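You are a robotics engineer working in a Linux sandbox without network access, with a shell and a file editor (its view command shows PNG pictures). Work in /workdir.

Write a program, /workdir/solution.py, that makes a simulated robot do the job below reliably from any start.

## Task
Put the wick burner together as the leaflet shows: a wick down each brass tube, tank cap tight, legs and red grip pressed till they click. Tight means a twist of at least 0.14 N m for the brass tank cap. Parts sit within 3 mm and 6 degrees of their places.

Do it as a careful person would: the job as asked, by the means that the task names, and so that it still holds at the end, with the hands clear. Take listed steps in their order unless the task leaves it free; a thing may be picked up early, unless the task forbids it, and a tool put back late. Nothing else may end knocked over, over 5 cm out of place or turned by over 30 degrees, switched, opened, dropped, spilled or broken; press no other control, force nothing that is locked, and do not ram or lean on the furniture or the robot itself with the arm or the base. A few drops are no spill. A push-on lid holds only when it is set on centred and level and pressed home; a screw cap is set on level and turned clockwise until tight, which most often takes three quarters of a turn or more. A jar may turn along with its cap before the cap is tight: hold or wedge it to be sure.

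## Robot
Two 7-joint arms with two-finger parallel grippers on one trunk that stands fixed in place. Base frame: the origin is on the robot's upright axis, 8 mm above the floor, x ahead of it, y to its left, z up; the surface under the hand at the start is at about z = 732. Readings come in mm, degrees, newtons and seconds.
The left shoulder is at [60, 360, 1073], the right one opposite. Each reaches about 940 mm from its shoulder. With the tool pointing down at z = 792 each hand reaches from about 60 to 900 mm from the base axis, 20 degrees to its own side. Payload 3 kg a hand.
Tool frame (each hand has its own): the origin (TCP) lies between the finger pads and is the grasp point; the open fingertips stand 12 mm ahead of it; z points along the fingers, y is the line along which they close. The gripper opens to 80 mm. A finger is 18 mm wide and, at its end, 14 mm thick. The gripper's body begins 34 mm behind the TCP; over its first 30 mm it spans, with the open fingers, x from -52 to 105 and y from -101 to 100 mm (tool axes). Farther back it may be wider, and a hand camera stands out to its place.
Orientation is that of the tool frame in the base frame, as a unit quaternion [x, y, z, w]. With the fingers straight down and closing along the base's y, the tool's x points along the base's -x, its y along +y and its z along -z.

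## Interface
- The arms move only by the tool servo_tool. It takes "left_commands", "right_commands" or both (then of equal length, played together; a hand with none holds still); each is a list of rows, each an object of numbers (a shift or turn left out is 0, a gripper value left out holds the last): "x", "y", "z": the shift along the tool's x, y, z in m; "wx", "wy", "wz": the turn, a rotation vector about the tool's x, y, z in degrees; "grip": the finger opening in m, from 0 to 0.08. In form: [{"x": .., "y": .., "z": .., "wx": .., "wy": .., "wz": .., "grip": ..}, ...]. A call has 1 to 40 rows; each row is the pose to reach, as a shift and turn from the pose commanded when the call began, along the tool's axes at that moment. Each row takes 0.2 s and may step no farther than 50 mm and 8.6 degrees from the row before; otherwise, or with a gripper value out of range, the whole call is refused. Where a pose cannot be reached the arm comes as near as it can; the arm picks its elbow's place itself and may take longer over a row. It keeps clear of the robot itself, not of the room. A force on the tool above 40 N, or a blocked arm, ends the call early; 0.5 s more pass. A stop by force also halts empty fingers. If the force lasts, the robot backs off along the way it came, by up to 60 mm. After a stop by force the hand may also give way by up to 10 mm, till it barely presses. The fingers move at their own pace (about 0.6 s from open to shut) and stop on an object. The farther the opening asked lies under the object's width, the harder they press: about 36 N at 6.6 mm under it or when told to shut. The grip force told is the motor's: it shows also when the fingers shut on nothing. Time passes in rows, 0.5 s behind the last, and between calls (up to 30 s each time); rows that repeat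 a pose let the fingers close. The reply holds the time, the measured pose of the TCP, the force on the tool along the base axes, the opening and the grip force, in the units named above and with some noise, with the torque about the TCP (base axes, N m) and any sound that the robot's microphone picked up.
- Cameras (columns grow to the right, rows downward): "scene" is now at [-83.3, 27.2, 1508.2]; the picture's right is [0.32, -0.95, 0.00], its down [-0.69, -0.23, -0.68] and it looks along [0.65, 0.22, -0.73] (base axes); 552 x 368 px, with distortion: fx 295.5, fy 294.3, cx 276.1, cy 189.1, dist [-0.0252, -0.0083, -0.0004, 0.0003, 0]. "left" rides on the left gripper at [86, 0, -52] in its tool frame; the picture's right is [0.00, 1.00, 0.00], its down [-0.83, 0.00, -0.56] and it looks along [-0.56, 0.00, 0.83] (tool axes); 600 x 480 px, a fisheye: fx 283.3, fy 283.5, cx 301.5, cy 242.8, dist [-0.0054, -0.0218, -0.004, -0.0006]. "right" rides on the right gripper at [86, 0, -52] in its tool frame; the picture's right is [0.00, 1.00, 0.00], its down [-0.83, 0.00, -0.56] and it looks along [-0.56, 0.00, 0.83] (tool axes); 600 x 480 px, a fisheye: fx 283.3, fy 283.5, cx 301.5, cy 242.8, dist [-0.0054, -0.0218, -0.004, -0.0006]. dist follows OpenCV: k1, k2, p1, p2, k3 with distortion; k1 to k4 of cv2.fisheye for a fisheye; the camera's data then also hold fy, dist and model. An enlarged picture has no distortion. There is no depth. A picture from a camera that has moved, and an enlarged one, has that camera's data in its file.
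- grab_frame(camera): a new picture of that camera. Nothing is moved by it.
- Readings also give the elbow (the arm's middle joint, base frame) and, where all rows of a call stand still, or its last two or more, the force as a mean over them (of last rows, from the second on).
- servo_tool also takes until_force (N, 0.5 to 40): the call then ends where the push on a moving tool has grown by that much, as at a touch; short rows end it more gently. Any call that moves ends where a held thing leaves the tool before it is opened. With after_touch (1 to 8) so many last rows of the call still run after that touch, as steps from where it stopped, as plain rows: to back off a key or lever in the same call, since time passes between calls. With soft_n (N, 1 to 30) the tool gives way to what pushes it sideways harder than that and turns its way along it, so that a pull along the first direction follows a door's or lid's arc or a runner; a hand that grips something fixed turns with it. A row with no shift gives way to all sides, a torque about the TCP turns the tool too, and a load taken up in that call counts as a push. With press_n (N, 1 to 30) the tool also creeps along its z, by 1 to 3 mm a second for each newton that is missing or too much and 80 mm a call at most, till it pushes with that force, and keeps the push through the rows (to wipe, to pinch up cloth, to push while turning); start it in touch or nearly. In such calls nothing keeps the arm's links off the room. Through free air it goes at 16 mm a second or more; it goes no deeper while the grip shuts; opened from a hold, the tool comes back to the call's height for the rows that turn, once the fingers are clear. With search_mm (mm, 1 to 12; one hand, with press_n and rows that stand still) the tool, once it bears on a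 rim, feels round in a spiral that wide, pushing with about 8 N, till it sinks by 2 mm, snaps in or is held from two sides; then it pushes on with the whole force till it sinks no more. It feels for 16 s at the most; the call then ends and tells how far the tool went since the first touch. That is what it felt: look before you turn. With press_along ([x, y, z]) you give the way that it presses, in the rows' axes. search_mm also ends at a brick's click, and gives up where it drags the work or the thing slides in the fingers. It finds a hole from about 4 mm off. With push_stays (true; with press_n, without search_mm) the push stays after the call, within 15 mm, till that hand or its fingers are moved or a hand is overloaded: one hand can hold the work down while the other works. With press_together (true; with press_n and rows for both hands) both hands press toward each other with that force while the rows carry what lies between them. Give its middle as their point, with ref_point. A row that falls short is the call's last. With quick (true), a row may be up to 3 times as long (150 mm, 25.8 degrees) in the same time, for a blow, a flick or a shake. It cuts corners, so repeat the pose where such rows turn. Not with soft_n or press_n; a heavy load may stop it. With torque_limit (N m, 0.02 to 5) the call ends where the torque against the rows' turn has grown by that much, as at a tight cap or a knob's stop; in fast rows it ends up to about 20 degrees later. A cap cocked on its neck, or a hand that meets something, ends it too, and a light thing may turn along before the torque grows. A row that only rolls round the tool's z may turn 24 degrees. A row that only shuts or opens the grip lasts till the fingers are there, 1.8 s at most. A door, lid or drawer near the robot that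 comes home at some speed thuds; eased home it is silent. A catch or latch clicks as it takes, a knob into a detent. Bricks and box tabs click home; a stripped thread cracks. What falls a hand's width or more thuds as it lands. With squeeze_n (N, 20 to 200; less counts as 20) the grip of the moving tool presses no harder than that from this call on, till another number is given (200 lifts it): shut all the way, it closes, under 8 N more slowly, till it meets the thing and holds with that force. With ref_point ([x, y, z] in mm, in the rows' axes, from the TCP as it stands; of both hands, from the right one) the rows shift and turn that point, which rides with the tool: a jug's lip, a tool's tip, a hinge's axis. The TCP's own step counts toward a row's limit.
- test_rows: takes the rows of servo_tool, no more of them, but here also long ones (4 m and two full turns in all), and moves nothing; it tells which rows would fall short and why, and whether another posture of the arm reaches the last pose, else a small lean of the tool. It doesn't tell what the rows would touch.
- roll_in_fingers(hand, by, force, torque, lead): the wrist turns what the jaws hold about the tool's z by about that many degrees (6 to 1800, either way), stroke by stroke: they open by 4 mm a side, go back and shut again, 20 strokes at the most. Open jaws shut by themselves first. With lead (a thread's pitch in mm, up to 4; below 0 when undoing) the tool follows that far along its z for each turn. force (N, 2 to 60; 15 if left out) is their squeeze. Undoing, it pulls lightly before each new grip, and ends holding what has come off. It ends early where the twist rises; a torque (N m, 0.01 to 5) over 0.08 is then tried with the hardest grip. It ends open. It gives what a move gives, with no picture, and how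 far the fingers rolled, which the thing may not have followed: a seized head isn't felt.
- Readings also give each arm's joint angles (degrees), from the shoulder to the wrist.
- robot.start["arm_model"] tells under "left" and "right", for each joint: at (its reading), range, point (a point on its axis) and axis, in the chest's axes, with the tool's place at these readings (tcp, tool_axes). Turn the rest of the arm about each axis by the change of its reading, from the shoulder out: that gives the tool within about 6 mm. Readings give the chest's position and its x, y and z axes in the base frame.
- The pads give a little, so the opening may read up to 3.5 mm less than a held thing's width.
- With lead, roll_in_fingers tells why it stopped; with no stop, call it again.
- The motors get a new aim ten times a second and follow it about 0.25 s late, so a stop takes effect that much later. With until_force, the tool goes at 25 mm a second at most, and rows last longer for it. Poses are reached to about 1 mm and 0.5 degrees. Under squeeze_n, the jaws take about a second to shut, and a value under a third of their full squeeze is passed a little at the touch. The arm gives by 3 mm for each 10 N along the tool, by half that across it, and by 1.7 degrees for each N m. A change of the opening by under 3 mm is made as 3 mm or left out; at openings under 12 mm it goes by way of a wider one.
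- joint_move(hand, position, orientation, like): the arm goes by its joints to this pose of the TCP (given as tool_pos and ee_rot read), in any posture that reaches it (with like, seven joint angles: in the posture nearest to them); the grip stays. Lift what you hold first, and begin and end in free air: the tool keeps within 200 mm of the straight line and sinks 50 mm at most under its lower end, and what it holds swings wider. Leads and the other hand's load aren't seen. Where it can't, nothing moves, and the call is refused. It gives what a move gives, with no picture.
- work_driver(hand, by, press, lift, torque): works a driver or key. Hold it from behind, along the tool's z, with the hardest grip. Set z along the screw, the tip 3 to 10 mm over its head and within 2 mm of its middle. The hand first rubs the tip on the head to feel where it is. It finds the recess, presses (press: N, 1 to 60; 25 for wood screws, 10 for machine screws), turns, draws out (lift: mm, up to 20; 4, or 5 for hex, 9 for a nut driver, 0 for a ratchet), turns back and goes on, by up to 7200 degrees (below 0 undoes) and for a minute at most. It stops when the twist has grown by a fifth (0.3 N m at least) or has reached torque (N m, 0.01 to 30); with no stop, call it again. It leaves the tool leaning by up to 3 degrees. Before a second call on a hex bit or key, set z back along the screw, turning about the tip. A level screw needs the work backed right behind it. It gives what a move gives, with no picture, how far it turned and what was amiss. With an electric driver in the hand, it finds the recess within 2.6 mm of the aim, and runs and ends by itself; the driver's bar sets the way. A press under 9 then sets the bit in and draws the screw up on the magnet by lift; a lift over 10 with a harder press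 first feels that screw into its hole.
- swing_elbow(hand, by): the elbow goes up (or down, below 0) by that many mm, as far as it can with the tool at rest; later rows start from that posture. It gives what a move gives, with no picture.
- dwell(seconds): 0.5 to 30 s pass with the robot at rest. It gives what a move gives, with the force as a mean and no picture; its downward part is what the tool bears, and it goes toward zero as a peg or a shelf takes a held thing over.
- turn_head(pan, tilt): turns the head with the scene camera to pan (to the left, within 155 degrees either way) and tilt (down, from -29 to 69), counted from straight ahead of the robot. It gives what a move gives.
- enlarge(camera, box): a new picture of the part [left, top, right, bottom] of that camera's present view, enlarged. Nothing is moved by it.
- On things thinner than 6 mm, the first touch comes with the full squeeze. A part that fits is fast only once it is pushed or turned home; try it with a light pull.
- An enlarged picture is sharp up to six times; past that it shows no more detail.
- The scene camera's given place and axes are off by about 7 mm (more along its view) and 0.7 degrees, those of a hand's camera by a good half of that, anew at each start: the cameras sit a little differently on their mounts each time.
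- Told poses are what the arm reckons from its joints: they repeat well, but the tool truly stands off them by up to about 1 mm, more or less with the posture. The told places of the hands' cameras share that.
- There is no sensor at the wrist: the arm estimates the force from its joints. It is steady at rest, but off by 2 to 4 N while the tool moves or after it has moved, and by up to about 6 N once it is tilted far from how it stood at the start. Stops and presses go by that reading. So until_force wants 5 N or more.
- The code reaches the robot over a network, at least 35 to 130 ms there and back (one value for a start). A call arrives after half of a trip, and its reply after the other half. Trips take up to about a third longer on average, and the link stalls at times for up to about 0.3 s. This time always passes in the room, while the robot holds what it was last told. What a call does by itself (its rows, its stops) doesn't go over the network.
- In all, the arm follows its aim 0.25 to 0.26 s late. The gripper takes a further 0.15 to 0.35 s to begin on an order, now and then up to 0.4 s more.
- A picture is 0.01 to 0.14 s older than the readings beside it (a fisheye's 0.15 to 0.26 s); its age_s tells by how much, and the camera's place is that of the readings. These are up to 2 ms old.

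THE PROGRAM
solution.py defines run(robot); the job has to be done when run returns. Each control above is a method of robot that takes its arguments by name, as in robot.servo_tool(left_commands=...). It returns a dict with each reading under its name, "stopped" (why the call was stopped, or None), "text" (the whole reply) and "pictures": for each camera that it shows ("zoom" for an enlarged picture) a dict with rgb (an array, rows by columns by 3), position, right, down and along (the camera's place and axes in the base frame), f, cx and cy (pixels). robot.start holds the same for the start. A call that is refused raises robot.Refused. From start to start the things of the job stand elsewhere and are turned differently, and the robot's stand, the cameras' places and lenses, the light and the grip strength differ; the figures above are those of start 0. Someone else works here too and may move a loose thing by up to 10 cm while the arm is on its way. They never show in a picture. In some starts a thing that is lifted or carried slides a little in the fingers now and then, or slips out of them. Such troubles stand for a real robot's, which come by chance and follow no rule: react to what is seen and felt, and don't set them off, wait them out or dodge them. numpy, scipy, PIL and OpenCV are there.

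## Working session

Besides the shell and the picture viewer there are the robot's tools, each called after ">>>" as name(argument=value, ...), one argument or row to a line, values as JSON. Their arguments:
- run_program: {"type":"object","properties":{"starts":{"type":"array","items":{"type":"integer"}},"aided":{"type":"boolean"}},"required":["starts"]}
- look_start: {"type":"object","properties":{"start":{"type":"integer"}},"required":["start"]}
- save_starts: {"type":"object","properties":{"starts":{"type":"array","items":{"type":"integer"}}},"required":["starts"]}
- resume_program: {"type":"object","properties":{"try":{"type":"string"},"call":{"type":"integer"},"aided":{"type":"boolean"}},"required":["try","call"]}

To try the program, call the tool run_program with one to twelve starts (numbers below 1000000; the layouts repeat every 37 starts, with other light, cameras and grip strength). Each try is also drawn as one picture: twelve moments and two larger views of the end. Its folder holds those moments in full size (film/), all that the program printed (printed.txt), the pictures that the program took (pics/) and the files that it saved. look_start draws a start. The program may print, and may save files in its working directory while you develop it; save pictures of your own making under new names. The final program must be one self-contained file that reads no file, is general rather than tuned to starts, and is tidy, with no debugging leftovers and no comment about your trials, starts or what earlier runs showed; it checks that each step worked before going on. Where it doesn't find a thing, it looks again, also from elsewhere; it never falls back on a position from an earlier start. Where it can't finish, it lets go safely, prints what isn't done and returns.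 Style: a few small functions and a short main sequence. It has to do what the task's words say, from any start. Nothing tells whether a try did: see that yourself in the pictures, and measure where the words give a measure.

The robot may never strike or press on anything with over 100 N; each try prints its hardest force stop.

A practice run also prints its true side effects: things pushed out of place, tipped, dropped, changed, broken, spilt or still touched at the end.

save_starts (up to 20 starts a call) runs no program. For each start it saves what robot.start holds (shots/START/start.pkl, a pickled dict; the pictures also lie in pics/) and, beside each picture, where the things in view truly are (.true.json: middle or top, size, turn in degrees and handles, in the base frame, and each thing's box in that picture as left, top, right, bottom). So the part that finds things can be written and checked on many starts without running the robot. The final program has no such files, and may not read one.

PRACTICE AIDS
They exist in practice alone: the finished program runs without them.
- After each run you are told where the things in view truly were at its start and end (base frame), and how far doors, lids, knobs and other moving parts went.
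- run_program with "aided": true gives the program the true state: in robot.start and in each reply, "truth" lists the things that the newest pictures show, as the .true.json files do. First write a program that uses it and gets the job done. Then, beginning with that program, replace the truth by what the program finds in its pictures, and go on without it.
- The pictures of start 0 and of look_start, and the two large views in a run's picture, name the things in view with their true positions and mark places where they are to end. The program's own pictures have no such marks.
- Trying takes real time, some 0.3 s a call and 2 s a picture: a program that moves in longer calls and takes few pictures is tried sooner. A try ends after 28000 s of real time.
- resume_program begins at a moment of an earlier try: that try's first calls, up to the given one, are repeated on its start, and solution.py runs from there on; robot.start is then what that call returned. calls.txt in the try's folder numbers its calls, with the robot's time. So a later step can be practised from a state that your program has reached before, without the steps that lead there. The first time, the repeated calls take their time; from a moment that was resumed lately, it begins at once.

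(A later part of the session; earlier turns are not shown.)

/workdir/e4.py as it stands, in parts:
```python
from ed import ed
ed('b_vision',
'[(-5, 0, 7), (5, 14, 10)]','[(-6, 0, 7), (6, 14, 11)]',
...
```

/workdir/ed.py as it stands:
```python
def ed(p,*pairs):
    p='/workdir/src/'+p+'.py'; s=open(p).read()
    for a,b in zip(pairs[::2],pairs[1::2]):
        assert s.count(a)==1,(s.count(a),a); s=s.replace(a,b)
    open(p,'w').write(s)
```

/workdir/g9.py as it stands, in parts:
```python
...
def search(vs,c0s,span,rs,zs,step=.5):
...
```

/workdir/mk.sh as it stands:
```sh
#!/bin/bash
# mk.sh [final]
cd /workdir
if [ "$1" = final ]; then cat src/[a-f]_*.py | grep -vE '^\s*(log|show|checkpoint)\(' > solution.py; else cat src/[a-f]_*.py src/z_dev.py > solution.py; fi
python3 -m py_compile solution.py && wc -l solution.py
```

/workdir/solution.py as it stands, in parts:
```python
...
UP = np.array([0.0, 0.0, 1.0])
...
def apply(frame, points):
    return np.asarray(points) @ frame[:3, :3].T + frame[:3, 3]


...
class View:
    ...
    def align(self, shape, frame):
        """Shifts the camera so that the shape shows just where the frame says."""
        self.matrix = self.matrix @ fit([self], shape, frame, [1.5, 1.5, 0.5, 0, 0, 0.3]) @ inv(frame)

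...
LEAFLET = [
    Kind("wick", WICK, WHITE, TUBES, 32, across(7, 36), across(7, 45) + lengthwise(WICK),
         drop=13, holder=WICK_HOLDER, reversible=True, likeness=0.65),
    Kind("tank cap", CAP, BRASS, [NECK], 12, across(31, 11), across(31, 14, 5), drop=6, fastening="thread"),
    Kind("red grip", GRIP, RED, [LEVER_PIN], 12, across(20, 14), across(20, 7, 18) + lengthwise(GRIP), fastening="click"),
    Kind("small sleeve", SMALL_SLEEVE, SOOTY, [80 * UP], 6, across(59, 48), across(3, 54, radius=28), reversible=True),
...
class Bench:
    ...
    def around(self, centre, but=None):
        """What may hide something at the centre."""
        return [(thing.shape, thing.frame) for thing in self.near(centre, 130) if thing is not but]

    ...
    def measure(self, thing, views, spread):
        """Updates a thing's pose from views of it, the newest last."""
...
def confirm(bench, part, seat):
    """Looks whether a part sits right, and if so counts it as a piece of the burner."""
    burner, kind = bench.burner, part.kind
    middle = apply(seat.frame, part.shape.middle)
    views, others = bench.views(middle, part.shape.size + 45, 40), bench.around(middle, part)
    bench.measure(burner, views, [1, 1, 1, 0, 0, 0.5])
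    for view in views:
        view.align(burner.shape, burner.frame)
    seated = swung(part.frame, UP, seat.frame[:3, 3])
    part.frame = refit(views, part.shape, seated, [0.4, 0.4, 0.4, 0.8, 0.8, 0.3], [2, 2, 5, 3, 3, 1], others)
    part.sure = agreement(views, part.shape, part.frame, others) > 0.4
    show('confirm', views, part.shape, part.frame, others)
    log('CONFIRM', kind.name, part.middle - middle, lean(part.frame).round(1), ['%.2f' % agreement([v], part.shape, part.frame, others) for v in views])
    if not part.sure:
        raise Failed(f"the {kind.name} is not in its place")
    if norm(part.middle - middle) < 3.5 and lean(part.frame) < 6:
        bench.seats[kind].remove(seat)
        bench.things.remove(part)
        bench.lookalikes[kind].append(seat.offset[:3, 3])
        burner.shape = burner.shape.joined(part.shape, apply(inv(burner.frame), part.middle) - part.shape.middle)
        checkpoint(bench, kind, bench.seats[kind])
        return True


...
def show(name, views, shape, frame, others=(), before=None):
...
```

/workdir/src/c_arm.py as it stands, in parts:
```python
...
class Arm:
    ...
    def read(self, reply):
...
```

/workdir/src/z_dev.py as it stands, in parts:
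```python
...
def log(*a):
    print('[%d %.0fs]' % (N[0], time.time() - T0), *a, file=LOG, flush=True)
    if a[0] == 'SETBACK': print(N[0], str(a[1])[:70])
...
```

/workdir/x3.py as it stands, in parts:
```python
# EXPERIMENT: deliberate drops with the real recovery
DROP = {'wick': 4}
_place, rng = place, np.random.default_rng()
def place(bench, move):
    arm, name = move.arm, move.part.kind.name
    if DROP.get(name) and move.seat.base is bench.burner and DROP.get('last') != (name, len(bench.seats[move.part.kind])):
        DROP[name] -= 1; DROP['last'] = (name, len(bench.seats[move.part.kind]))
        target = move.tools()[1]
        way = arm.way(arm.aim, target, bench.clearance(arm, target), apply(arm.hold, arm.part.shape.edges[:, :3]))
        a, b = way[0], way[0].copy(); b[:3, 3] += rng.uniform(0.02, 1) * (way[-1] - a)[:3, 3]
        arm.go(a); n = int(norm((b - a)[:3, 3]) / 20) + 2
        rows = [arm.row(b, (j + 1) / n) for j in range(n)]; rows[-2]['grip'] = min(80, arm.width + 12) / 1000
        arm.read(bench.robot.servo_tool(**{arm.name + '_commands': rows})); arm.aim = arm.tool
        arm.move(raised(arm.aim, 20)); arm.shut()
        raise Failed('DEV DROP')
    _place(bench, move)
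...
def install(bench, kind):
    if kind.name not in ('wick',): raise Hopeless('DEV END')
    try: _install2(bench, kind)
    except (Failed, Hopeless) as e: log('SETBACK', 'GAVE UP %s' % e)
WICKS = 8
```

```bash
cd /workdir && cat > t35.py <<'E'
import glob,re,collections,numpy as np
np.set_printoptions(precision=1,suppress=True)
C=collections.defaultdict(list)
for f in sorted(glob.glob('/workdir/runs/03[02]_start*/log.txt')+glob.glob('/workdir/runs/023_start*/log.txt')):
    L=open(f).read().split('\n'); Z=[]
    for i,l in enumerate(L):
        m=re.search(r"CONFIRM (.*?) \[(.*?)\] ([\d.]+) \['([\d.]+)', '([\d.]+)'",l)
        if m:
            d=np.array(m[2].split(),float); C[m[1]].append(d); Z.append(d[2])
            if np.linalg.norm(d)>2.7: print(f.split('/')[3],m[1],d,m[4],m[5],re.sub(r' +',' ',L[i-2].split('] ',1)[1])[:95])
for k,v in C.items(): print(k,np.mean(v,0),np.std(v,0))
E
python3 t35.py
```

```text
023_start112 tank cap [-0.3 -0.2  3.1] 0.85 0.78 o089_measure r122 ['0.70', '0.69'] [ 690.35 -229.91 749.78] lean 0.0 d [ 0.47 -0.75 2.8 ] rot [
023_start115 leg [-1.4  0.7 -2.2] 0.72 0.74 o139_measure r122 ['0.75', '0.71'] [703.05 21.15 733.63] lean 0.0 d [-0.93 0.66 -1.72] rot [0. 
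023_start134 wick [ 2.1  1.5 -1.6] 0.81 0.83 o019_measure r122 ['0.67', '0.57'] [745.98 -35.24 738.2 ] lean 0.0 d [ 1.8 1.04 -1.69] rot [0. 
023_start134 wick [ 2.3  1.1 -1.2] 0.77 0.72 o035_measure r122 ['0.65', '0.64'] [746.23 -35.41 737.93] lean 0.0 d [ 2.08 0.94 -1.43] rot [0.
030_start29 small sleeve [0.1 0.8 2.7] 0.77 0.79 o085_measure r122 ['0.67', '0.58'] [747.81 -62.67 742.03] lean 0.0 d [0.36 0.16 2.64] rot [0. 0
030_start35 large sleeve [0.5 1.5 2.6] 0.72 0.77 o173_measure r122 ['0.56', '0.52'] [ 720.17 -234.29 734.84] lean 0.0 d [0.05 0.93 2.74] rot [0.
032_start185 pan ring [-0.2  1.  -2.6] 0.61 0.65 o159_measure r122 ['0.59', '0.54'] [593.21 252.27 744.76] lean 0.0 d [-0.19 0.57 -1.83] rot [0.
032_start194 red grip [-0.8  2.7 -1.2] 0.75 0.76 o094_measure r122 ['0.43', '0.62'] [ 704.43 -306.24 736.95] lean 0.0 d [-1.52 3.48 -1.26] rot [
032_start194 jacket [-1.1  1.9 -1.7] 0.72 0.80 o126_measure r122 ['0.51', '0.64'] [ 704.06 -306.77 735.38] lean 0.0 d [-0.01 0.99 -1.54] rot [
032_start197 wick [ 0.4 -0.7 -3.8] 0.80 0.72 o059_measure r122 ['0.69', '0.62'] [ 723.26 -124.24 736.15] lean 0.0 d [ 0.55 -0.67 -3.5 ] rot 
wick [-0.   0.3  0. ] [0.7 0.6 0.9]
red grip [ 0.1  0.  -0. ] [0.8 0.9 0.8]
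tank cap [0.2 0.4 0.6] [0.6 0.6 0.8]
small sleeve [-0.3  0.   0.9] [0.5 0.4 0.8]
flame spreader [0.7 0.3 0.1] [0.7 0.6 0.9]
large sleeve [0.2 0.3 0.6] [0.7 0.6 0.8]
jacket [-0.1  0.3 -0.4] [0.7 0.6 0.7]
leg [ 0.2  0.  -0.2] [0.7 0.7 0.9]
pan ring [ 0.1  0.4 -0.2] [0.6 0.6 0.9]
```

```bash
cd /workdir && python3 - <<'E'
import glob,re
for f in sorted(glob.glob('/workdir/runs/03[02]_start*/log.txt')+glob.glob('/workdir/runs/02[23]_start*/log.txt')):
    L=open(f).read().split('\n'); k=None
    for i,l in enumerate(L):
        m=re.search(r'plan (.*?) cost',l)
        if m: k=m[1]; j=i
        m=re.search(r"height \[(.*?)\]",l)
        if m and float(m[1].split()[2])>{'wick':15,'tank cap':9}.get(k,4):
            print('==',f.split('/')[3],re.sub(r' +',' ',L[j])[:100])
            n=0
            for x in L[j+1:i+16]:
                if re.search('r122|hold|height',x): print('   ',re.sub(r'(\d\.\d)\d',r'\1',re.sub(r' +',' ',x.split('] ',1)[1]).split("']")[-1])[:90],x.split()[2][-4:],*re.findall(r"'([\d.]+)'",x)); n+='height' in x
                if n==2 or 'CONFIRM' in x: break
E
```

```text
== 022_start39 [172 649s] plan wick cost 24 hop 8+6 left w7 weak0 tilts [-30, -30] 
     [ 756.0 -161.6 861.9] lean 0.2 d [-0.0 -0.1 0.0] rot [-0.2 0.0 -0. ] hold 0.80
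     [ 741.7 -202.9 734.7] lean 0.0 d [ 1.1 -0.4 -0. ] rot [0. 0. 0.3] sure 0.64
     [ 757.0 -162.0 826.9] lean 0.1 d [ 0.2 0.2 -0.3 ] rot [ 0.1 -0.0 0. ] hold 0.93
     [ 742.1 -202.0 735.3] lean 0.0 d [0.3 0.8 0.6] rot [ 0. 0. -0.2] sure 0.55 0.71
    height [-0.1 -0.0 28.1] ight
     [ 757.0 -161.2 826.5 ] lean 0.3 d [ 0.2 -0.1 -0.1] rot [ 0.0 -0.1 -0. ] hold 0.87
     [ 741.8 -201.9 735.5] lean 0.0 d [-0.3 0.1 0.1] rot [0. 0. 0.1] sure 0.55 0.71
    height [ 0.4 0.1 10.9] ight
== 022_start64 [285 835s] plan wick cost 24 hop 8+6 left w7 weak0 tilts [-30, -30] 
     [ 740.8 -186.4 870.9] lean 1.3 d [ 0.6 -0.0 0.7] rot [-0.5 -0.7 0. ] hold 0.89
     [ 775.9 -163.0 745.5] lean 0.0 d [ 0.1 -0.7 0.8] rot [0. 0. 0.4] sure 0.60
     [ 741.5 -186.4 838.4] lean 0.7 d [0.6 0.1 0.0] rot [-0.0 -0.5 0. ] hold 0.90
     [ 775.8 -163.0 745.9 ] lean 0.0 d [-0.1 -0.0 0.3] rot [0. 0. 0.2] sure 0.60 0.72
    height [ 0.3 0.3 27.0] ight
     [ 740.5 -186.4 838.8] lean 0.3 d [0.2 0.0 0.3] rot [-0.4 -0.0 -0. ] hold 0.91
     [ 775.4 -163.4 745.9] lean 0.0 d [-0.3 -0.4 0.0] rot [0. 0. 0.] sure 0.57 0.68
    height [-0.0 -0.6 28.9] ight
== 022_start64 [285 835s] plan wick cost 24 hop 8+6 left w7 weak0 tilts [-30, -30] 
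     [ 740.8 -186.4 870.9] lean 1.3 d [ 0.6 -0.0 0.7] rot [-0.5 -0.7 0. ] hold 0.89
     [ 775.9 -163.0 745.5] lean 0.0 d [ 0.1 -0.7 0.8] rot [0. 0. 0.4] sure 0.60
     [ 741.5 -186.4 838.4] lean 0.7 d [0.6 0.1 0.0] rot [-0.0 -0.5 0. ] hold 0.90
     [ 775.8 -163.0 745.9 ] lean 0.0 d [-0.1 -0.0 0.3] rot [0. 0. 0.2] sure 0.60 0.72
    height [ 0.3 0.3 27.0] ight
     [ 740.5 -186.4 838.8] lean 0.3 d [0.2 0.0 0.3] rot [-0.4 -0.0 -0. ] hold 0.91
     [ 775.4 -163.4 745.9] lean 0.0 d [-0.3 -0.4 0.0] rot [0. 0. 0.] sure 0.57 0.68
    height [-0.0 -0.6 28.9] ight
== 022_start83 [307 994s] plan red grip cost 30 hop 12+8 left w20 weak0 tilts [46, -40] 
     [ 601.8 -309.8 875.8] lean 1.5 d [-2.4 2. 0.1] rot [-1.5 0.1 -0.0] hold 0.71
     [ 706.0 -307.9 735.9] lean 0.0 d [ 1.2 -0.7 -0.8] rot [ 0. 0. -0.5] sure 0.55
     [ 604.6 -310.5 813.1] lean 0.7 d [-0.7 0.4 -0.4 ] rot [-0.0 0.5 0. ] hold 0.73
     [ 705.9 -308.2 737.0] lean 0.0 d [-0.1 -0.2 1.0] rot [0. 0. 0.2] sure 0.48 0.51
    height [ 0.8 -0.8 10.9] ight
     [ 604.6 -311.4 814.6] lean 2.1 d [ 0.0 0.1 -0.1] rot [-1.0 -1.8 -0.0] hold 0.76
     [ 705.7 -307.9 736.9] lean 0.0 d [-0.2 0.2 -0.0] rot [0. 0. 0.2] sure 0.51 0.53
    height [ 0.6 -0.4 1.5] ight
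== 023_start112 [246 750s] plan wick cost 19 hop 5+3 left w7 weak0 tilts [-20, -20] 
     [ 652.4 -214.7 871.9] lean 1.2 d [ 0.8 -0.5 0.3] rot [-0.7 -0.8 -0. ] hold 0.88
     [ 691.8 -229.5 747.5] lean 0.0 d [ 1.1 0.2 -0.9] rot [0. 0. 0.2] sure 0.60
     [ 653.3 -213.8 838.3 ] lean 0.5 d [ 0.0 -0.0 -0.1] rot [-0.0 -0.1 0. ] hold 0.81
     [ 691.3 -229.2 747.3] lean 0.0 d [-0.4 0.3 -0.1] rot [0. 0. 0.1] sure 0.59 0.69
    height [ 0.1 -0.1 27.5] ight
     [ 652.2 -213.8 839.3] lean 0.3 d [-0.0 -0.1 -0.0] rot [-0.3 0.0 0. ] hold 0.83
     [ 691.0 -229.5 747.6] lean 0.0 d [-0.3 -0.3 0.2] rot [ 0. 0. -0.2] sure 0.56 0.73
    height [-0.0 0.0 11.4] ight
== 023_start115 [663 2123s] plan pan ring cost 13 hop 2+1 left w50 weak0 tilts [0, 0] 
     [704.7 22.8 944.2] lean 2.7 d [-0.3 0.1 -3.2] rot [0.5 2.5 0.1] hold 0.55
     [703.5 21.6 734.0] lean 0.0 d [-0.6 -1.0 0.1] rot [ 0. 0. -0.0] sure 0.55
     [704.3 20.7 933.5] lean 0.1 d [0.2 0.2 0.0] rot [-0.1 -0.2 0.0] hold 0.55
     [703.3 21.6 733.9] lean 0.0 d [-0.1 0.0 -0.0] rot [0. 0. 0.3] sure 0.57 0.55
    height [-0.3 0.0 4.6] ight
     [703.0 21.7 733.9] lean 0.0 d [-0.3 0.0 0.0] rot [ 0. 0. -0.1] sure 0.60 0.62
== 023_start126 [314 945s] plan tank cap cost 28 hop 11+6 right w31 weak0 tilts [9, 10] 
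     [ 540.6 -284.2 928.5] lean 1.2 d [0.4 0.0 0.4] rot [ 1.0 0.4 -0.0] hold 0.90
     [ 622.0 -224.1 745.5] lean 0.0 d [ 1.1 0.4 -1.2] rot [ 0. 0. -0.3] sure 0.70
     [ 540.4 -284.5 817.4] lean 0.4 d [-0.0 -0.4 0.0] rot [0.3 0.4 0. ] hold 0.86
     [ 622.3 -224.5 745.9] lean 0.0 d [ 0.3 -0.4 0.4] rot [0. 0. 0.2] sure 0.44 0.68
    height [0. 0.0 9.4] ight
     [ 541.9 -285.1 817.9] lean 0.2 d [ 0.7 -0.0 -0.4 ] rot [ 0.3 -0.0 -0. ] hold 0.87
     [ 622.1 -224.6 745.8] lean 0.0 d [-0.2 -0.1 -0.1] rot [0. 0. 0.0] sure 0.44 0.64
    height [ 0.1 -0.0 10.2] ight
== 023_start126 [314 945s] plan tank cap cost 28 hop 11+6 right w31 weak0 tilts [9, 10] 
     [ 540.6 -284.2 928.5] lean 1.2 d [0.4 0.0 0.4] rot [ 1.0 0.4 -0.0] hold 0.90
     [ 622.0 -224.1 745.5] lean 0.0 d [ 1.1 0.4 -1.2] rot [ 0. 0. -0.3] sure 0.70
     [ 540.4 -284.5 817.4] lean 0.4 d [-0.0 -0.4 0.0] rot [0.3 0.4 0. ] hold 0.86
     [ 622.3 -224.5 745.9] lean 0.0 d [ 0.3 -0.4 0.4] rot [0. 0. 0.2] sure 0.44 0.68
    height [0. 0.0 9.4] ight
     [ 541.9 -285.1 817.9] lean 0.2 d [ 0.7 -0.0 -0.4 ] rot [ 0.3 -0.0 -0. ] hold 0.87
     [ 622.1 -224.6 745.8] lean 0.0 d [-0.2 -0.1 -0.1] rot [0. 0. 0.0] sure 0.44 0.64
    height [ 0.1 -0.0 10.2] ight
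== 023_start136 [256 800s] plan wick cost 16 hop 5+1 left w7 weak0 tilts [0, 0] 
     [672.9 28.1 872.0] lean 1.2 d [ 0.6 0.0 -0.1] rot [-0.4 -1. -0.0] hold 0.86
     [711.4 8.7 747.0] lean 0.0 d [ 1.1 -0.2 -1.4] rot [ 0. 0. -0.3] sure 0.65
     [673.3 27.7 839.2] lean 0.6 d [ 0.0 -0.2 -0. ] rot [-0.2 -0.0 -0. ] hold 0.88
     [711.2 8.7 747.1] lean 0.0 d [-0.2 -0.0 0.0] rot [0. 0. 0.1] sure 0.65 0.79
    height [-0.5 -0.0 28. ] ight
     [674. 27.9 839.3 ] lean 0.4 d [0.0 0.1 0.2] rot [0.2 0.4 0. ] hold 0.89
     [711.4 8.9 747. ] lean 0.0 d [ 0.1 0.1 -0.1] rot [ 0. 0. -0.0] sure 0.67 0.80
    height [-0.5 -0.0 11.7] ight
== 032_start185 [345 1314s] plan red grip cost 16 hop 4+2 left w20 weak0 tilts [0, 0] 
     [514.0 188.4 926.2] lean 0.2 d [ 0.8 -0.2 -0.2] rot [ 0.0 0.0 -0. ] hold 0.78
     [592.8 252.3 746.7] lean 0.0 d [ 0.0 0.3 -0.4] rot [0. 0. 0.1] sure 0.62
     [513.7 188.0 824.2] lean 0.3 d [-0.0 -0.0 0.2] rot [-0.2 0.1 0. ] hold 0.77
     [593.4 252.4 747.1] lean 0.0 d [0.5 0.0 0.3] rot [ 0. 0. -0.3] sure 0.56 0.66
    height [-0.4 -0.0 11.8] ight
     [514.8 189.1 824.8] lean 0.3 d [ 0.1 -0.0 -0.0] rot [-0.0 0.0 0. ] hold 0.77
     [593.4 252.4 747.3] lean 0.0 d [-0.0 0.0 0.2] rot [0. 0. 0.0] sure 0.54 0.68
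    height [ 0.7 -0.0 1.4 ] ight
```

```bash
cd /workdir && python3 - <<'E'
from ed import ed
ed('f_job','''    middle = apply(seat.frame, part.shape.middle)
    views, others = bench.views(middle, part.shape.size + 45, 40), bench.around(middle, part)
    bench.measure(burner, views, [1, 1, 1, 0, 0, 0.5])
''','''    views, others = bench.views(part.middle, part.shape.size + 45, 40), bench.around(part.middle, part)
    bench.measure(burner, views, [1, 1, 0.3, 0, 0, 0.5])
''','''    show('confirm',''','''    error = part.middle - apply(seat.frame, part.shape.middle)
    show('confirm',''',"kind.name, part.middle - middle,","kind.name, error,",'if norm(part.middle - middle) < 3.5 and','if norm(error) < 3 and')
ed('b_vision','[1.5, 1.5, 0.5, 0, 0, 0.3]','[1.5, 1.5, 0.8, 0, 0, 0.3]')
s=open('x3.py').read()
s=s.replace("DROP = {'wick': 4}\n_place, rng = place, np.random.default_rng()","_place, rng = place, np.random.default_rng()\nMODE = rng.random() < 0.5\nDROP = {'wick': 4} if MODE else {k.name: int(rng.random() < 0.5) for k in LEAFLET[1:]}")
s=s.replace("if kind.name not in ('wick',)","if MODE and kind.name != 'wick'").replace("WICKS = 8","WICKS = 8 if MODE else 1").replace("'DEV DROP'","'DEV DROP ' + name")
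s=s.replace("except (Failed, Hopeless) as e: log('SETBACK', 'GAVE UP %s' % e)","except (Failed, Hopeless) as e: log('SETBACK', 'GAVE UP %s' % e); raise")
open('x3.py','w').write(s)
E
./mk.sh && cat x3.py >> solution.py && python3 -m py_compile solution.py && grep -n "4200" solution.py
```

```text
1294 solution.py
1271:            assert time.time() - T0 < 4200, 'DEV real time'
```

>>> run_program(
  starts=[26,29,32,33,5,8,13,16,20,23],
  aided=true,
)

```text
start 26: the program ran to its end; ended at 886 s after 424 calls; force stops 0; side effects: none; picture: runs/033_start26/film.png
truly, at the start (base frame, mm): wick burner tank middle [687.0, -290.0, 780.0], turned -90.0 degrees; cotton wick middle [580.0, 157.0, 771.0], turned -8.0 degrees; cotton wick middle [609.0, 152.0, 771.0], turned -8.0 degrees; cotton wick middle [639.0, 148.0, 771.0], turned -8.0 degrees; cotton wick middle [669.0, 143.0, 771.0], turned -8.0 degrees; cotton wick middle [698.0, 139.0, 771.0], turned -8.0 degrees; cotton wick middle [728.0, 135.0, 771.0], turned -8.0 degrees; cotton wick middle [758.0, 130.0, 771.0], turned -8.0 degrees; cotton wick middle [787.0, 126.0, 771.0], turned -8.0 degrees; small pierced sleeve middle [555.0, -584.0, 778.0], turned 176.0 degrees; large pierced sleeve middle [682.0, -503.0, 778.0], turned 176.0 degrees; burner jacket middle [668.0, -653.0, 790.0], turned 176.0 degrees; flame spreader middle [556.0, -509.0, 759.0], turned 176.0 degrees; pan ring middle [605.0, 19.0, 758.0], turned -91.0 degrees; burner leg middle [512.0, -696.0, 823.0], turned 176.0 degrees; burner leg middle [561.0, -700.0, 823.0], turned 176.0 degrees
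truly, at the end (base frame, mm): wick burner tank middle [687.0, -290.0, 780.0], turned -90.0 degrees; cotton wick middle [646.0, -306.0, 809.0], turned -25.0 degrees; cotton wick middle [670.0, -251.0, 809.0], turned -177.0 degrees; cotton wick middle [726.0, -274.0, 809.0], turned -16.0 degrees; cotton wick middle [726.0, -307.0, 809.0], turned -3.0 degrees; cotton wick middle [670.0, -329.0, 809.0], turned -48.0 degrees; cotton wick middle [703.0, -330.0, 809.0], turned -27.0 degrees; cotton wick middle [703.0, -250.0, 809.0], turned -67.0 degrees; cotton wick middle [647.0, -273.0, 809.0], turned -15.0 degrees; small pierced sleeve middle [555.0, -584.0, 778.0], turned 176.0 degrees; large pierced sleeve middle [682.0, -503.0, 778.0], turned 176.0 degrees; burner jacket middle [668.0, -653.0, 790.0], turned 176.0 degrees; flame spreader middle [556.0, -509.0, 759.0], turned 176.0 degrees; pan ring middle [605.0, 19.0, 758.0], turned -91.0 degrees; burner leg middle [512.0, -696.0, 823.0], turned 176.0 degrees; burner leg middle [561.0, -700.0, 823.0], turned 176.0 degrees
54 DEV DROP wick
120 DEV DROP wick
198 DEV DROP wick
258 DEV DROP wick
Stopped: DEV END. Not done: tank cap, red grip, small sleeve, flame spreader, large sleeve, jacket, leg, pan ring.

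start 29: the program ran to its end; ended at 2073 s after 739 calls; force stops 0; side effects: none; picture: runs/033_start29/film.png
truly, at the start (base frame, mm): wick burner tank middle [752.0, -66.0, 783.0], turned -171.0 degrees; cotton wick middle [523.0, 309.0, 774.0], turned 10.0 degrees; cotton wick middle [553.0, 314.0, 774.0], turned 10.0 degrees; cotton wick middle [582.0, 319.0, 774.0], turned 10.0 degrees; cotton wick middle [612.0, 325.0, 774.0], turned 10.0 degrees; cotton wick middle [641.0, 330.0, 774.0], turned 10.0 degrees; cotton wick middle [671.0, 335.0, 774.0], turned 10.0 degrees; cotton wick middle [700.0, 341.0, 774.0], turned 10.0 degrees; cotton wick middle [730.0, 346.0, 774.0], turned 10.0 degrees; small pierced sleeve middle [688.0, -405.0, 781.0], turned -170.0 degrees; large pierced sleeve middle [790.0, -295.0, 781.0], turned -170.0 degrees; burner jacket middle [815.0, -443.0, 793.0], turned -170.0 degrees; flame spreader middle [670.0, -332.0, 763.0], turned -170.0 degrees; pan ring middle [656.0, 164.0, 761.0], turned -170.0 degrees; burner leg middle [674.0, -525.0, 827.0], turned -170.0 degrees; burner leg middle [723.0, -516.0, 827.0], turned -170.0 degrees
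truly, at the end (base frame, mm): wick burner tank middle [752.0, -65.0, 783.0], turned -171.0 degrees; cotton wick middle [710.0, -55.0, 813.0], turned -68.0 degrees; cotton wick middle [729.0, -28.0, 813.0], turned -10.0 degrees; cotton wick middle [793.0, -76.0, 813.0], turned -64.0 degrees; cotton wick middle [705.0, 83.0, 756.0], turned 6.0 degrees; cotton wick middle [641.0, 330.0, 774.0], turned 10.0 degrees; cotton wick middle [671.0, 335.0, 774.0], turned 10.0 degrees; cotton wick middle [700.0, 341.0, 774.0], turned 10.0 degrees; cotton wick middle [803.0, -6.0, 791.0], turned 49.0 degrees; small pierced sleeve middle [688.0, -405.0, 781.0], turned -170.0 degrees; large pierced sleeve middle [790.0, -295.0, 781.0], turned -170.0 degrees; burner jacket middle [815.0, -443.0, 793.0], turned -170.0 degrees; flame spreader middle [670.0, -332.0, 763.0], turned -170.0 degrees; pan ring middle [656.0, 164.0, 761.0], turned -170.0 degrees; burner leg middle [674.0, -525.0, 827.0], turned -170.0 degrees; burner leg middle [723.0, -516.0, 827.0], turned -170.0 degrees
70 DEV DROP wick
99 there is no way to bring the wick to its place
121 there is no way to bring the wick to its place
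143 there is no way to bring the wick to its place
214 DEV DROP wick
292 DEV DROP wick
701 DEV DROP wick
~~~~~~~^^^^^
  File "solution.py", line 803, in go_home
    self.cross(arm, arm.home)
    ~~~~~~~~~~^^^^^^^^^^^^^^^
  File "solution.py", line 821, in cross
    arm.go(last, step=step, grip=opening)
    ~~~~~~^^^^^^^^^^^^^^^^^^^^^^^^^^^^^^^
  File "solution.py", line 465, in go
    stopped = self.move(target, **options)
  File "solution.py", line 453, in move
    reply = self.robot.servo_tool(**{self.name + "_commands": rows}, **options)
  File "solution.py", line 1271, in call
    assert time.time() - T0 < 4200, 'DEV real time'
           ^^^^^^^^^^^^^^^^^^^^^^^
AssertionError: DEV real time

start 32: the program ran to its end; ended at 1218 s after 560 calls; force stops 0; side effects: none; picture: runs/033_start32/film.png
truly, at the start (base frame, mm): wick burner tank middle [694.0, -177.0, 781.0], turned -85.0 degrees; cotton wick middle [550.0, 246.0, 772.0], turned 2.0 degrees; cotton wick middle [580.0, 247.0, 772.0], turned 2.0 degrees; cotton wick middle [610.0, 248.0, 772.0], turned 2.0 degrees; cotton wick middle [640.0, 249.0, 772.0], turned 2.0 degrees; cotton wick middle [670.0, 251.0, 772.0], turned 2.0 degrees; cotton wick middle [700.0, 252.0, 772.0], turned 2.0 degrees; cotton wick middle [730.0, 253.0, 772.0], turned 2.0 degrees; cotton wick middle [760.0, 254.0, 772.0], turned 2.0 degrees; small pierced sleeve middle [611.0, -484.0, 779.0], turned -178.0 degrees; large pierced sleeve middle [727.0, -390.0, 779.0], turned -178.0 degrees; burner jacket middle [731.0, -540.0, 791.0], turned -178.0 degrees; flame spreader middle [603.0, -409.0, 761.0], turned -178.0 degrees; pan ring middle [698.0, 73.0, 759.0], turned 90.0 degrees; burner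 leg middle [580.0, -600.0, 825.0], turned -178.0 degrees; burner leg middle [630.0, -598.0, 825.0], turned -178.0 degrees
truly, at the end (base frame, mm): wick burner tank middle [696.0, -178.0, 781.0], turned -86.0 degrees; cotton wick middle [658.0, -197.0, 810.0], turned -39.0 degrees; cotton wick middle [682.0, -219.0, 810.0], turned 173.0 degrees; cotton wick middle [709.0, -138.0, 810.0], turned -141.0 degrees; cotton wick middle [655.0, -164.0, 810.0], turned -16.0 degrees; cotton wick middle [716.0, -216.0, 810.0], turned -22.0 degrees; cotton wick middle [734.0, -158.0, 810.0], turned -53.0 degrees; cotton wick middle [677.0, -139.0, 810.0], turned -35.0 degrees; cotton wick middle [737.0, -191.0, 810.0], turned -21.0 degrees; small pierced sleeve middle [611.0, -484.0, 779.0], turned -178.0 degrees; large pierced sleeve middle [727.0, -390.0, 779.0], turned -178.0 degrees; burner jacket middle [731.0, -540.0, 791.0], turned -178.0 degrees; flame spreader middle [603.0, -409.0, 761.0], turned -178.0 degrees; pan ring middle [698.0, 73.0, 759.0], turned 90.0 degrees; burner leg middle [580.0, -600.0, 825.0], turned -178.0 degrees; burner leg middle [630.0, -598.0, 825.0], turned -178.0 degrees
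57 DEV DROP wick
130 DEV DROP wick
161 there is no way to bring the wick to its place
183 there is no way to bring the wick to its place
290 DEV DROP wick
377 DEV DROP wick
Stopped: DEV END. Not done: tank cap, red grip, small sleeve, flame spreader, large sleeve, jacket, leg, pan ring.

start 33: the program ran to its end; ended at 992 s after 456 calls; force stops 0; side effects: none; picture: runs/033_start33/film.png
truly, at the start (base frame, mm): wick burner tank middle [718.0, -248.0, 785.0], turned -89.0 degrees; cotton wick middle [585.0, 190.0, 776.0], turned -3.0 degrees; cotton wick middle [615.0, 189.0, 776.0], turned -3.0 degrees; cotton wick middle [645.0, 187.0, 776.0], turned -3.0 degrees; cotton wick middle [675.0, 186.0, 776.0], turned -3.0 degrees; cotton wick middle [705.0, 184.0, 776.0], turned -3.0 degrees; cotton wick middle [735.0, 182.0, 776.0], turned -3.0 degrees; cotton wick middle [765.0, 181.0, 776.0], turned -3.0 degrees; cotton wick middle [795.0, 179.0, 776.0], turned -3.0 degrees; small pierced sleeve middle [613.0, -549.0, 783.0], turned 179.0 degrees; large pierced sleeve middle [735.0, -462.0, 783.0], turned 179.0 degrees; burner jacket middle [730.0, -612.0, 795.0], turned 179.0 degrees; flame spreader middle [610.0, -474.0, 765.0], turned 179.0 degrees; pan ring middle [714.0, 7.0, 763.0], turned 82.0 degrees; burner leg middle [576.0, -664.0, 829.0], turned 179.0 degrees; burner leg middle [626.0, -665.0, 829.0], turned 179.0 degrees
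truly, at the end (base frame, mm): wick burner tank middle [718.0, -248.0, 785.0], turned -89.0 degrees; cotton wick middle [677.0, -232.0, 814.0], turned -53.0 degrees; cotton wick middle [702.0, -288.0, 814.0], turned -163.0 degrees; cotton wick middle [701.0, -209.0, 814.0], turned -137.0 degrees; cotton wick middle [679.0, -265.0, 814.0], turned -26.0 degrees; cotton wick middle [758.0, -231.0, 814.0], turned -41.0 degrees; cotton wick middle [757.0, -264.0, 814.0], turned -13.0 degrees; cotton wick middle [735.0, -287.0, 814.0], turned -11.0 degrees; cotton wick middle [734.0, -208.0, 814.0], turned -11.0 degrees; small pierced sleeve middle [613.0, -549.0, 783.0], turned 179.0 degrees; large pierced sleeve middle [735.0, -462.0, 783.0], turned 179.0 degrees; burner jacket middle [730.0, -612.0, 795.0], turned 179.0 degrees; flame spreader middle [610.0, -474.0, 765.0], turned 179.0 degrees; pan ring middle [714.0, 7.0, 763.0], turned 82.0 degrees; burner leg middle [576.0, -664.0, 829.0], turned 179.0 degrees; burner leg middle [626.0, -665.0, 829.0], turned 179.0 degrees
54 DEV DROP wick
125 DEV DROP wick
198 DEV DROP wick
277 DEV DROP wick
Stopped: DEV END. Not done: tank cap, red grip, small sleeve, flame spreader, large sleeve, jacket, leg, pan ring.

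start 5: the program ran to its end; ended at 2304 s after 726 calls; force stops 0; side effects: stove outer on the floor; picture: runs/033_start5/film.png
truly, at the start (base frame, mm): wick burner tank middle [689.0, -131.0, 775.0], turned -77.0 degrees; cotton wick middle [502.0, 274.0, 766.0], turned 11.0 degrees; cotton wick middle [532.0, 280.0, 766.0], turned 11.0 degrees; cotton wick middle [561.0, 286.0, 766.0], turned 11.0 degrees; cotton wick middle [590.0, 292.0, 766.0], turned 11.0 degrees; cotton wick middle [620.0, 297.0, 766.0], turned 11.0 degrees; cotton wick middle [649.0, 303.0, 766.0], turned 11.0 degrees; cotton wick middle [679.0, 309.0, 766.0], turned 11.0 degrees; cotton wick middle [708.0, 314.0, 766.0], turned 11.0 degrees; small pierced sleeve middle [650.0, -452.0, 773.0], turned -6.0 degrees; large pierced sleeve middle [776.0, -327.0, 773.0], turned -169.0 degrees; burner jacket middle [802.0, -474.0, 785.0], turned -169.0 degrees; flame spreader middle [656.0, -365.0, 754.0], turned -169.0 degrees; pan ring middle [578.0, 169.0, 753.0], turned 100.0 degrees; burner leg middle [663.0, -557.0, 818.0], turned -169.0 degrees; burner leg middle [712.0, -548.0, 818.0], turned -169.0 degrees
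truly, at the end (base frame, mm): wick burner tank middle [689.0, -133.0, 775.0], turned -78.0 degrees; cotton wick middle [713.0, -168.0, 804.0], turned -25.0 degrees; cotton wick middle [532.0, 280.0, 766.0], turned 11.0 degrees; cotton wick middle [561.0, 286.0, 766.0], turned 11.0 degrees; cotton wick middle [590.0, 292.0, 766.0], turned 11.0 degrees; cotton wick middle [620.0, 297.0, 766.0], turned 11.0 degrees; cotton wick middle [649.0, 303.0, 766.0], turned 11.0 degrees; cotton wick middle [679.0, 309.0, 766.0], turned 11.0 degrees; cotton wick middle [708.0, 314.0, 766.0], turned 11.0 degrees; small pierced sleeve middle [689.0, -132.0, 843.0], turned 31.0 degrees; large pierced sleeve middle [-455.0, -312.0, 48.0], turned 26.0 degrees; burner jacket middle [802.0, -474.0, 785.0], turned -169.0 degrees; flame spreader middle [688.0, -131.0, 881.0], turned -141.0 degrees; pan ring middle [578.0, 169.0, 753.0], turned 100.0 degrees; burner leg middle [663.0, -557.0, 818.0], turned -169.0 degrees; burner leg middle [712.0, -548.0, 818.0], turned -169.0 degrees
207 DEV DROP red grip
267 DEV DROP small sleeve
368 DEV DROP large sleeve
491 there is no way to bring the large sleeve to its place
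  File "solution.py", line 809, in travel
    self.cross(arm, target, opening)
    ~~~~~~~~~~^^^^^^^^^^^^^^^^^^^^^^
  File "solution.py", line 821, in cross
    arm.go(last, step=step, grip=opening)
    ~~~~~~^^^^^^^^^^^^^^^^^^^^^^^^^^^^^^^
  File "solution.py", line 465, in go
    stopped = self.move(target, **options)
  File "solution.py", line 453, in move
    reply = self.robot.servo_tool(**{self.name + "_commands": rows}, **options)
  File "solution.py", line 1271, in call
    assert time.time() - T0 < 4200, 'DEV real time'
           ^^^^^^^^^^^^^^^^^^^^^^^
AssertionError: DEV real time

start 8: the program ran to its end; ended at 1401 s after 576 calls; force stops 0; side effects: none; picture: runs/033_start8/film.png
truly, at the start (base frame, mm): wick burner tank middle [665.0, -311.0, 776.0], turned -91.0 degrees; cotton wick middle [595.0, 123.0, 767.0], turned -6.0 degrees; cotton wick middle [625.0, 120.0, 767.0], turned -6.0 degrees; cotton wick middle [655.0, 117.0, 767.0], turned -6.0 degrees; cotton wick middle [685.0, 114.0, 767.0], turned -6.0 degrees; cotton wick middle [714.0, 111.0, 767.0], turned -6.0 degrees; cotton wick middle [744.0, 108.0, 767.0], turned -6.0 degrees; cotton wick middle [774.0, 105.0, 767.0], turned -6.0 degrees; cotton wick middle [804.0, 101.0, 767.0], turned -6.0 degrees; small pierced sleeve middle [556.0, -609.0, 774.0], turned 174.0 degrees; large pierced sleeve middle [684.0, -532.0, 774.0], turned 174.0 degrees; burner jacket middle [683.0, -699.0, 786.0], turned 169.0 degrees; flame spreader middle [559.0, -534.0, 755.0], turned 174.0 degrees; pan ring middle [683.0, -53.0, 754.0], turned 174.0 degrees; burner leg middle [509.0, -720.0, 819.0], turned 174.0 degrees; burner leg middle [559.0, -725.0, 819.0],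 turned 174.0 degrees
truly, at the end (base frame, mm): wick burner tank middle [666.0, -311.0, 776.0], turned -91.0 degrees; cotton wick middle [706.0, -295.0, 805.0], turned -27.0 degrees; cotton wick middle [626.0, -326.0, 805.0], turned 42.0 degrees; cotton wick middle [683.0, -271.0, 805.0], turned 139.0 degrees; cotton wick middle [682.0, -351.0, 805.0], turned 157.0 degrees; cotton wick middle [648.0, -350.0, 805.0], turned -45.0 degrees; cotton wick middle [704.0, -328.0, 805.0], turned -17.0 degrees; cotton wick middle [627.0, -293.0, 805.0], turned -15.0 degrees; cotton wick middle [650.0, -270.0, 805.0], turned -16.0 degrees; small pierced sleeve middle [556.0, -609.0, 774.0], turned 174.0 degrees; large pierced sleeve middle [684.0, -532.0, 774.0], turned 174.0 degrees; burner jacket middle [683.0, -699.0, 786.0], turned 169.0 degrees; flame spreader middle [559.0, -534.0, 755.0], turned 174.0 degrees; pan ring middle [682.0, -53.0, 754.0], turned 174.0 degrees; burner leg middle [509.0, -720.0, 819.0], turned 174.0 degrees; burner leg middle [559.0, -725.0, 819.0], turned 174.0 degrees
67 DEV DROP wick
203 DEV DROP wick
298 DEV DROP wick
379 DEV DROP wick
Stopped: DEV END. Not done: tank cap, red grip, small sleeve, flame spreader, large sleeve, jacket, leg, pan ring.

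start 13: the program ran to its end; ended at 1783 s after 621 calls; force stops 0; side effects: none; picture: runs/033_start13/film.png
truly, at the start (base frame, mm): wick burner tank middle [711.0, -271.0, 780.0], turned -87.0 degrees; cotton wick middle [533.0, 148.0, 771.0], turned 3.0 degrees; cotton wick middle [563.0, 149.0, 771.0], turned 3.0 degrees; cotton wick middle [593.0, 151.0, 771.0], turned 3.0 degrees; cotton wick middle [623.0, 153.0, 771.0], turned 3.0 degrees; cotton wick middle [653.0, 155.0, 771.0], turned 3.0 degrees; cotton wick middle [683.0, 157.0, 771.0], turned 3.0 degrees; cotton wick middle [713.0, 158.0, 771.0], turned 3.0 degrees; cotton wick middle [743.0, 160.0, 771.0], turned 3.0 degrees; small pierced sleeve middle [616.0, -574.0, 778.0], turned -176.0 degrees; large pierced sleeve middle [729.0, -476.0, 778.0], turned -176.0 degrees; burner jacket middle [737.0, -626.0, 790.0], turned -176.0 degrees; flame spreader middle [606.0, -500.0, 759.0], turned -176.0 degrees; pan ring middle [599.0, 2.0, 758.0], turned 166.0 degrees; burner leg middle [589.0, -691.0, 823.0], turned -176.0 degrees; burner leg middle [638.0, -688.0, 823.0], turned -176.0 degrees
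truly, at the end (base frame, mm): wick burner tank middle [712.0, -270.0, 780.0], turned -87.0 degrees; cotton wick middle [673.0, -288.0, 809.0], turned -72.0 degrees; cotton wick middle [750.0, -252.0, 809.0], turned -50.0 degrees; cotton wick middle [672.0, -256.0, 809.0], turned -27.0 degrees; cotton wick middle [741.0, -291.0, 823.0], turned -6.0 degrees; cotton wick middle [752.0, -285.0, 809.0], turned -34.0 degrees; cotton wick middle [697.0, -311.0, 809.0], turned -32.0 degrees; cotton wick middle [693.0, -232.0, 809.0], turned -44.0 degrees; cotton wick middle [731.0, -310.0, 809.0], turned -23.0 degrees; small pierced sleeve middle [616.0, -574.0, 778.0], turned -176.0 degrees; large pierced sleeve middle [729.0, -476.0, 778.0], turned -176.0 degrees; burner jacket middle [737.0, -626.0, 790.0], turned -176.0 degrees; flame spreader middle [606.0, -500.0, 759.0], turned -176.0 degrees; pan ring middle [602.0, 1.0, 758.0], turned 165.0 degrees; burner leg middle [589.0, -691.0, 823.0], turned -176.0 degrees; burner leg middle [638.0, -688.0, 823.0], turned -176.0 degrees
58 DEV DROP wick
138 DEV DROP wick
202 DEV DROP wick
266 DEV DROP wick
f.views(centre, kind.shape.size + 25, 30, self.around(centre))
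  File "solution.py", line 841, in views
    views.append(arm.look(centre, radius))
                 ~~~~~~~~^^^^^^^^^^^^^^^^
  File "solution.py", line 531, in look
    picture = self.zoom(point, radius)
  File "solution.py", line 527, in zoom
    return self.robot.enlarge(camera=self.name, box=box)["pictures"]["zoom"]
           ~~~~~~~~~~~~~~~~~~^^^^^^^^^^^^^^^^^^^^^^^^^^^
  File "solution.py", line 1271, in call
    assert time.time() - T0 < 4200, 'DEV real time'
           ^^^^^^^^^^^^^^^^^^^^^^^
AssertionError: DEV real time

start 16: the program ran to its end; ended at 1688 s after 511 calls; force stops 0; side effects: none; picture: runs/033_start16/film.png
truly, at the start (base frame, mm): wick burner tank middle [679.0, -206.0, 774.0], turned -92.0 degrees; cotton wick middle [579.0, 224.0, 765.0], turned -3.0 degrees; cotton wick middle [609.0, 222.0, 765.0], turned -3.0 degrees; cotton wick middle [639.0, 220.0, 765.0], turned -3.0 degrees; cotton wick middle [669.0, 219.0, 765.0], turned -3.0 degrees; cotton wick middle [699.0, 217.0, 765.0], turned -3.0 degrees; cotton wick middle [729.0, 216.0, 765.0], turned -3.0 degrees; cotton wick middle [759.0, 214.0, 765.0], turned -3.0 degrees; cotton wick middle [789.0, 212.0, 765.0], turned -3.0 degrees; small pierced sleeve middle [574.0, -509.0, 772.0], turned 177.0 degrees; large pierced sleeve middle [699.0, -426.0, 772.0], turned 177.0 degrees; burner jacket middle [689.0, -575.0, 784.0], turned 177.0 degrees; flame spreader middle [573.0, -434.0, 754.0], turned 177.0 degrees; pan ring middle [734.0, 30.0, 752.0], turned 86.0 degrees; burner leg middle [533.0, -622.0, 818.0], turned 177.0 degrees; burner leg middle [583.0, -625.0, 818.0], turned 177.0 degrees
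truly, at the end (base frame, mm): wick burner tank middle [679.0, -206.0, 774.0], turned -92.0 degrees; cotton wick middle [672.0, -75.0, 755.0], turned -1.0 degrees; cotton wick middle [718.0, -224.0, 803.0], turned -45.0 degrees; cotton wick middle [677.0, -92.0, 803.0], turned -3.0 degrees; cotton wick middle [669.0, 219.0, 765.0], turned -3.0 degrees; cotton wick middle [699.0, 217.0, 765.0], turned -3.0 degrees; cotton wick middle [729.0, 216.0, 765.0], turned -3.0 degrees; cotton wick middle [759.0, 214.0, 765.0], turned -3.0 degrees; cotton wick middle [789.0, 212.0, 765.0], turned -3.0 degrees; small pierced sleeve middle [574.0, -509.0, 772.0], turned 177.0 degrees; large pierced sleeve middle [699.0, -426.0, 772.0], turned 177.0 degrees; burner jacket middle [689.0, -575.0, 784.0], turned 177.0 degrees; flame spreader middle [573.0, -434.0, 754.0], turned 177.0 degrees; pan ring middle [734.0, 30.0, 752.0], turned 86.0 degrees; burner leg middle [533.0, -622.0, 818.0], turned 177.0 degrees; burner leg middle [583.0, -625.0, 818.0], turned 177.0 degrees
58 DEV DROP wick
195 something is in the way at the wick
482 DEV DROP wick
  File "solution.py", line 809, in travel
    self.cross(arm, target, opening)
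    ~~~~~~~~~~^^^^^^^^^^^^^^^^^^^^^^
  File "solution.py", line 821, in cross
    arm.go(last, step=step, grip=opening)
    ~~~~~~^^^^^^^^^^^^^^^^^^^^^^^^^^^^^^^
  File "solution.py", line 465, in go
    stopped = self.move(target, **options)
  File "solution.py", line 453, in move
    reply = self.robot.servo_tool(**{self.name + "_commands": rows}, **options)
  File "solution.py", line 1271, in call
    assert time.time() - T0 < 4200, 'DEV real time'
           ^^^^^^^^^^^^^^^^^^^^^^^
AssertionError: DEV real time

start 20: the program ran to its end; ended at 1913 s after 686 calls; force stops 0; side effects: none; picture: runs/033_start20/film.png
truly, at the start (base frame, mm): wick burner tank middle [711.0, -115.0, 777.0], turned -87.0 degrees; cotton wick middle [553.0, 282.0, 768.0], turned 8.0 degrees; cotton wick middle [583.0, 286.0, 768.0], turned 8.0 degrees; cotton wick middle [613.0, 290.0, 768.0], turned 8.0 degrees; cotton wick middle [642.0, 294.0, 768.0], turned 8.0 degrees; cotton wick middle [672.0, 298.0, 768.0], turned 8.0 degrees; cotton wick middle [702.0, 302.0, 768.0], turned 8.0 degrees; cotton wick middle [732.0, 306.0, 768.0], turned 8.0 degrees; cotton wick middle [761.0, 310.0, 768.0], turned 8.0 degrees; small pierced sleeve middle [649.0, -435.0, 775.0], turned -175.0 degrees; large pierced sleeve middle [760.0, -334.0, 775.0], turned -175.0 degrees; burner jacket middle [772.0, -484.0, 787.0], turned -175.0 degrees; flame spreader middle [637.0, -361.0, 757.0], turned -175.0 degrees; pan ring middle [703.0, 143.0, 755.0], turned 85.0 degrees; burner leg middle [625.0, -553.0, 821.0], turned -175.0 degrees; burner leg middle [674.0, -548.0, 821.0], turned -175.0 degrees
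truly, at the end (base frame, mm): wick burner tank middle [711.0, -115.0, 777.0], turned -87.0 degrees; cotton wick middle [725.0, -75.0, 806.0], turned 61.0 degrees; cotton wick middle [671.0, -100.0, 806.0], turned -18.0 degrees; cotton wick middle [751.0, -129.0, 806.0], turned 21.0 degrees; cotton wick middle [729.0, -153.0, 806.0], turned -60.0 degrees; cotton wick middle [750.0, -96.0, 806.0], turned 7.0 degrees; cotton wick middle [692.0, -76.0, 806.0], turned -19.0 degrees; cotton wick middle [696.0, -156.0, 806.0], turned 18.0 degrees; cotton wick middle [781.0, -39.0, 785.0], turned 81.0 degrees; small pierced sleeve middle [649.0, -435.0, 775.0], turned -175.0 degrees; large pierced sleeve middle [760.0, -334.0, 775.0], turned -175.0 degrees; burner jacket middle [772.0, -484.0, 787.0], turned -175.0 degrees; flame spreader middle [637.0, -361.0, 757.0], turned -175.0 degrees; pan ring middle [703.0, 143.0, 755.0], turned 85.0 degrees; burner leg middle [625.0, -553.0, 821.0], turned -175.0 degrees; burner leg middle [674.0, -548.0, 821.0], turned -175.0 degrees
65 DEV DROP wick
135 DEV DROP wick
202 DEV DROP wick
266 DEV DROP wick
  File "solution.py", line 809, in travel
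    self.cross(arm, target, opening)
    ~~~~~~~~~~^^^^^^^^^^^^^^^^^^^^^^
  File "solution.py", line 821, in cross
    arm.go(last, step=step, grip=opening)
    ~~~~~~^^^^^^^^^^^^^^^^^^^^^^^^^^^^^^^
  File "solution.py", line 465, in go
    stopped = self.move(target, **options)
  File "solution.py", line 453, in move
    reply = self.robot.servo_tool(**{self.name + "_commands": rows}, **options)
  File "solution.py", line 1271, in call
    assert time.time() - T0 < 4200, 'DEV real time'
           ^^^^^^^^^^^^^^^^^^^^^^^
AssertionError: DEV real time

start 23: the program ran to its end; ended at 1278 s after 515 calls; force stops 0; side effects: none; picture: runs/033_start23/film.png
truly, at the start (base frame, mm): wick burner tank middle [745.0, -36.0, 786.0], turned -83.0 degrees; cotton wick middle [525.0, 348.0, 777.0], turned 9.0 degrees; cotton wick middle [555.0, 352.0, 777.0], turned 9.0 degrees; cotton wick middle [584.0, 357.0, 777.0], turned 9.0 degrees; cotton wick middle [614.0, 362.0, 777.0], turned 9.0 degrees; cotton wick middle [644.0, 367.0, 777.0], turned 9.0 degrees; cotton wick middle [673.0, 371.0, 777.0], turned 9.0 degrees; cotton wick middle [703.0, 376.0, 777.0], turned 9.0 degrees; cotton wick middle [732.0, 381.0, 777.0], turned 9.0 degrees; small pierced sleeve middle [675.0, -370.0, 784.0], turned -171.0 degrees; large pierced sleeve middle [780.0, -262.0, 784.0], turned -171.0 degrees; burner jacket middle [828.0, -418.0, 796.0], turned -11.0 degrees; flame spreader middle [659.0, -296.0, 765.0], turned -171.0 degrees; pan ring middle [655.0, 200.0, 764.0], turned -171.0 degrees; burner leg middle [659.0, -489.0, 829.0], turned -171.0 degrees; burner leg middle [708.0, -481.0, 829.0], turned -171.0 degrees
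truly, at the end (base frame, mm): wick burner tank middle [743.0, -36.0, 786.0], turned -85.0 degrees; cotton wick middle [525.0, 348.0, 777.0], turned 9.0 degrees; cotton wick middle [555.0, 352.0, 777.0], turned 9.0 degrees; cotton wick middle [584.0, 357.0, 777.0], turned 9.0 degrees; cotton wick middle [614.0, 362.0, 777.0], turned 9.0 degrees; cotton wick middle [644.0, 367.0, 777.0], turned 9.0 degrees; cotton wick middle [673.0, 371.0, 777.0], turned 9.0 degrees; cotton wick middle [703.0, 376.0, 777.0], turned 9.0 degrees; cotton wick middle [763.0, -74.0, 815.0], turned 2.0 degrees; small pierced sleeve middle [744.0, -35.0, 854.0], turned -101.0 degrees; large pierced sleeve middle [744.0, -37.0, 854.0], turned -136.0 degrees; burner jacket middle [742.0, -36.0, 866.0], turned 20.0 degrees; flame spreader middle [744.0, -34.0, 892.0], turned 164.0 degrees; pan ring middle [739.0, -44.0, 930.0], turned 156.0 degrees; burner leg middle [843.0, -27.0, 860.0], turned 75.0 degrees; burner leg middle [686.0, 45.0, 860.0], turned -167.0 degrees
217 DEV DROP flame spreader
313 DEV DROP jacket
382 DEV DROP leg
The burner is assembled.
```

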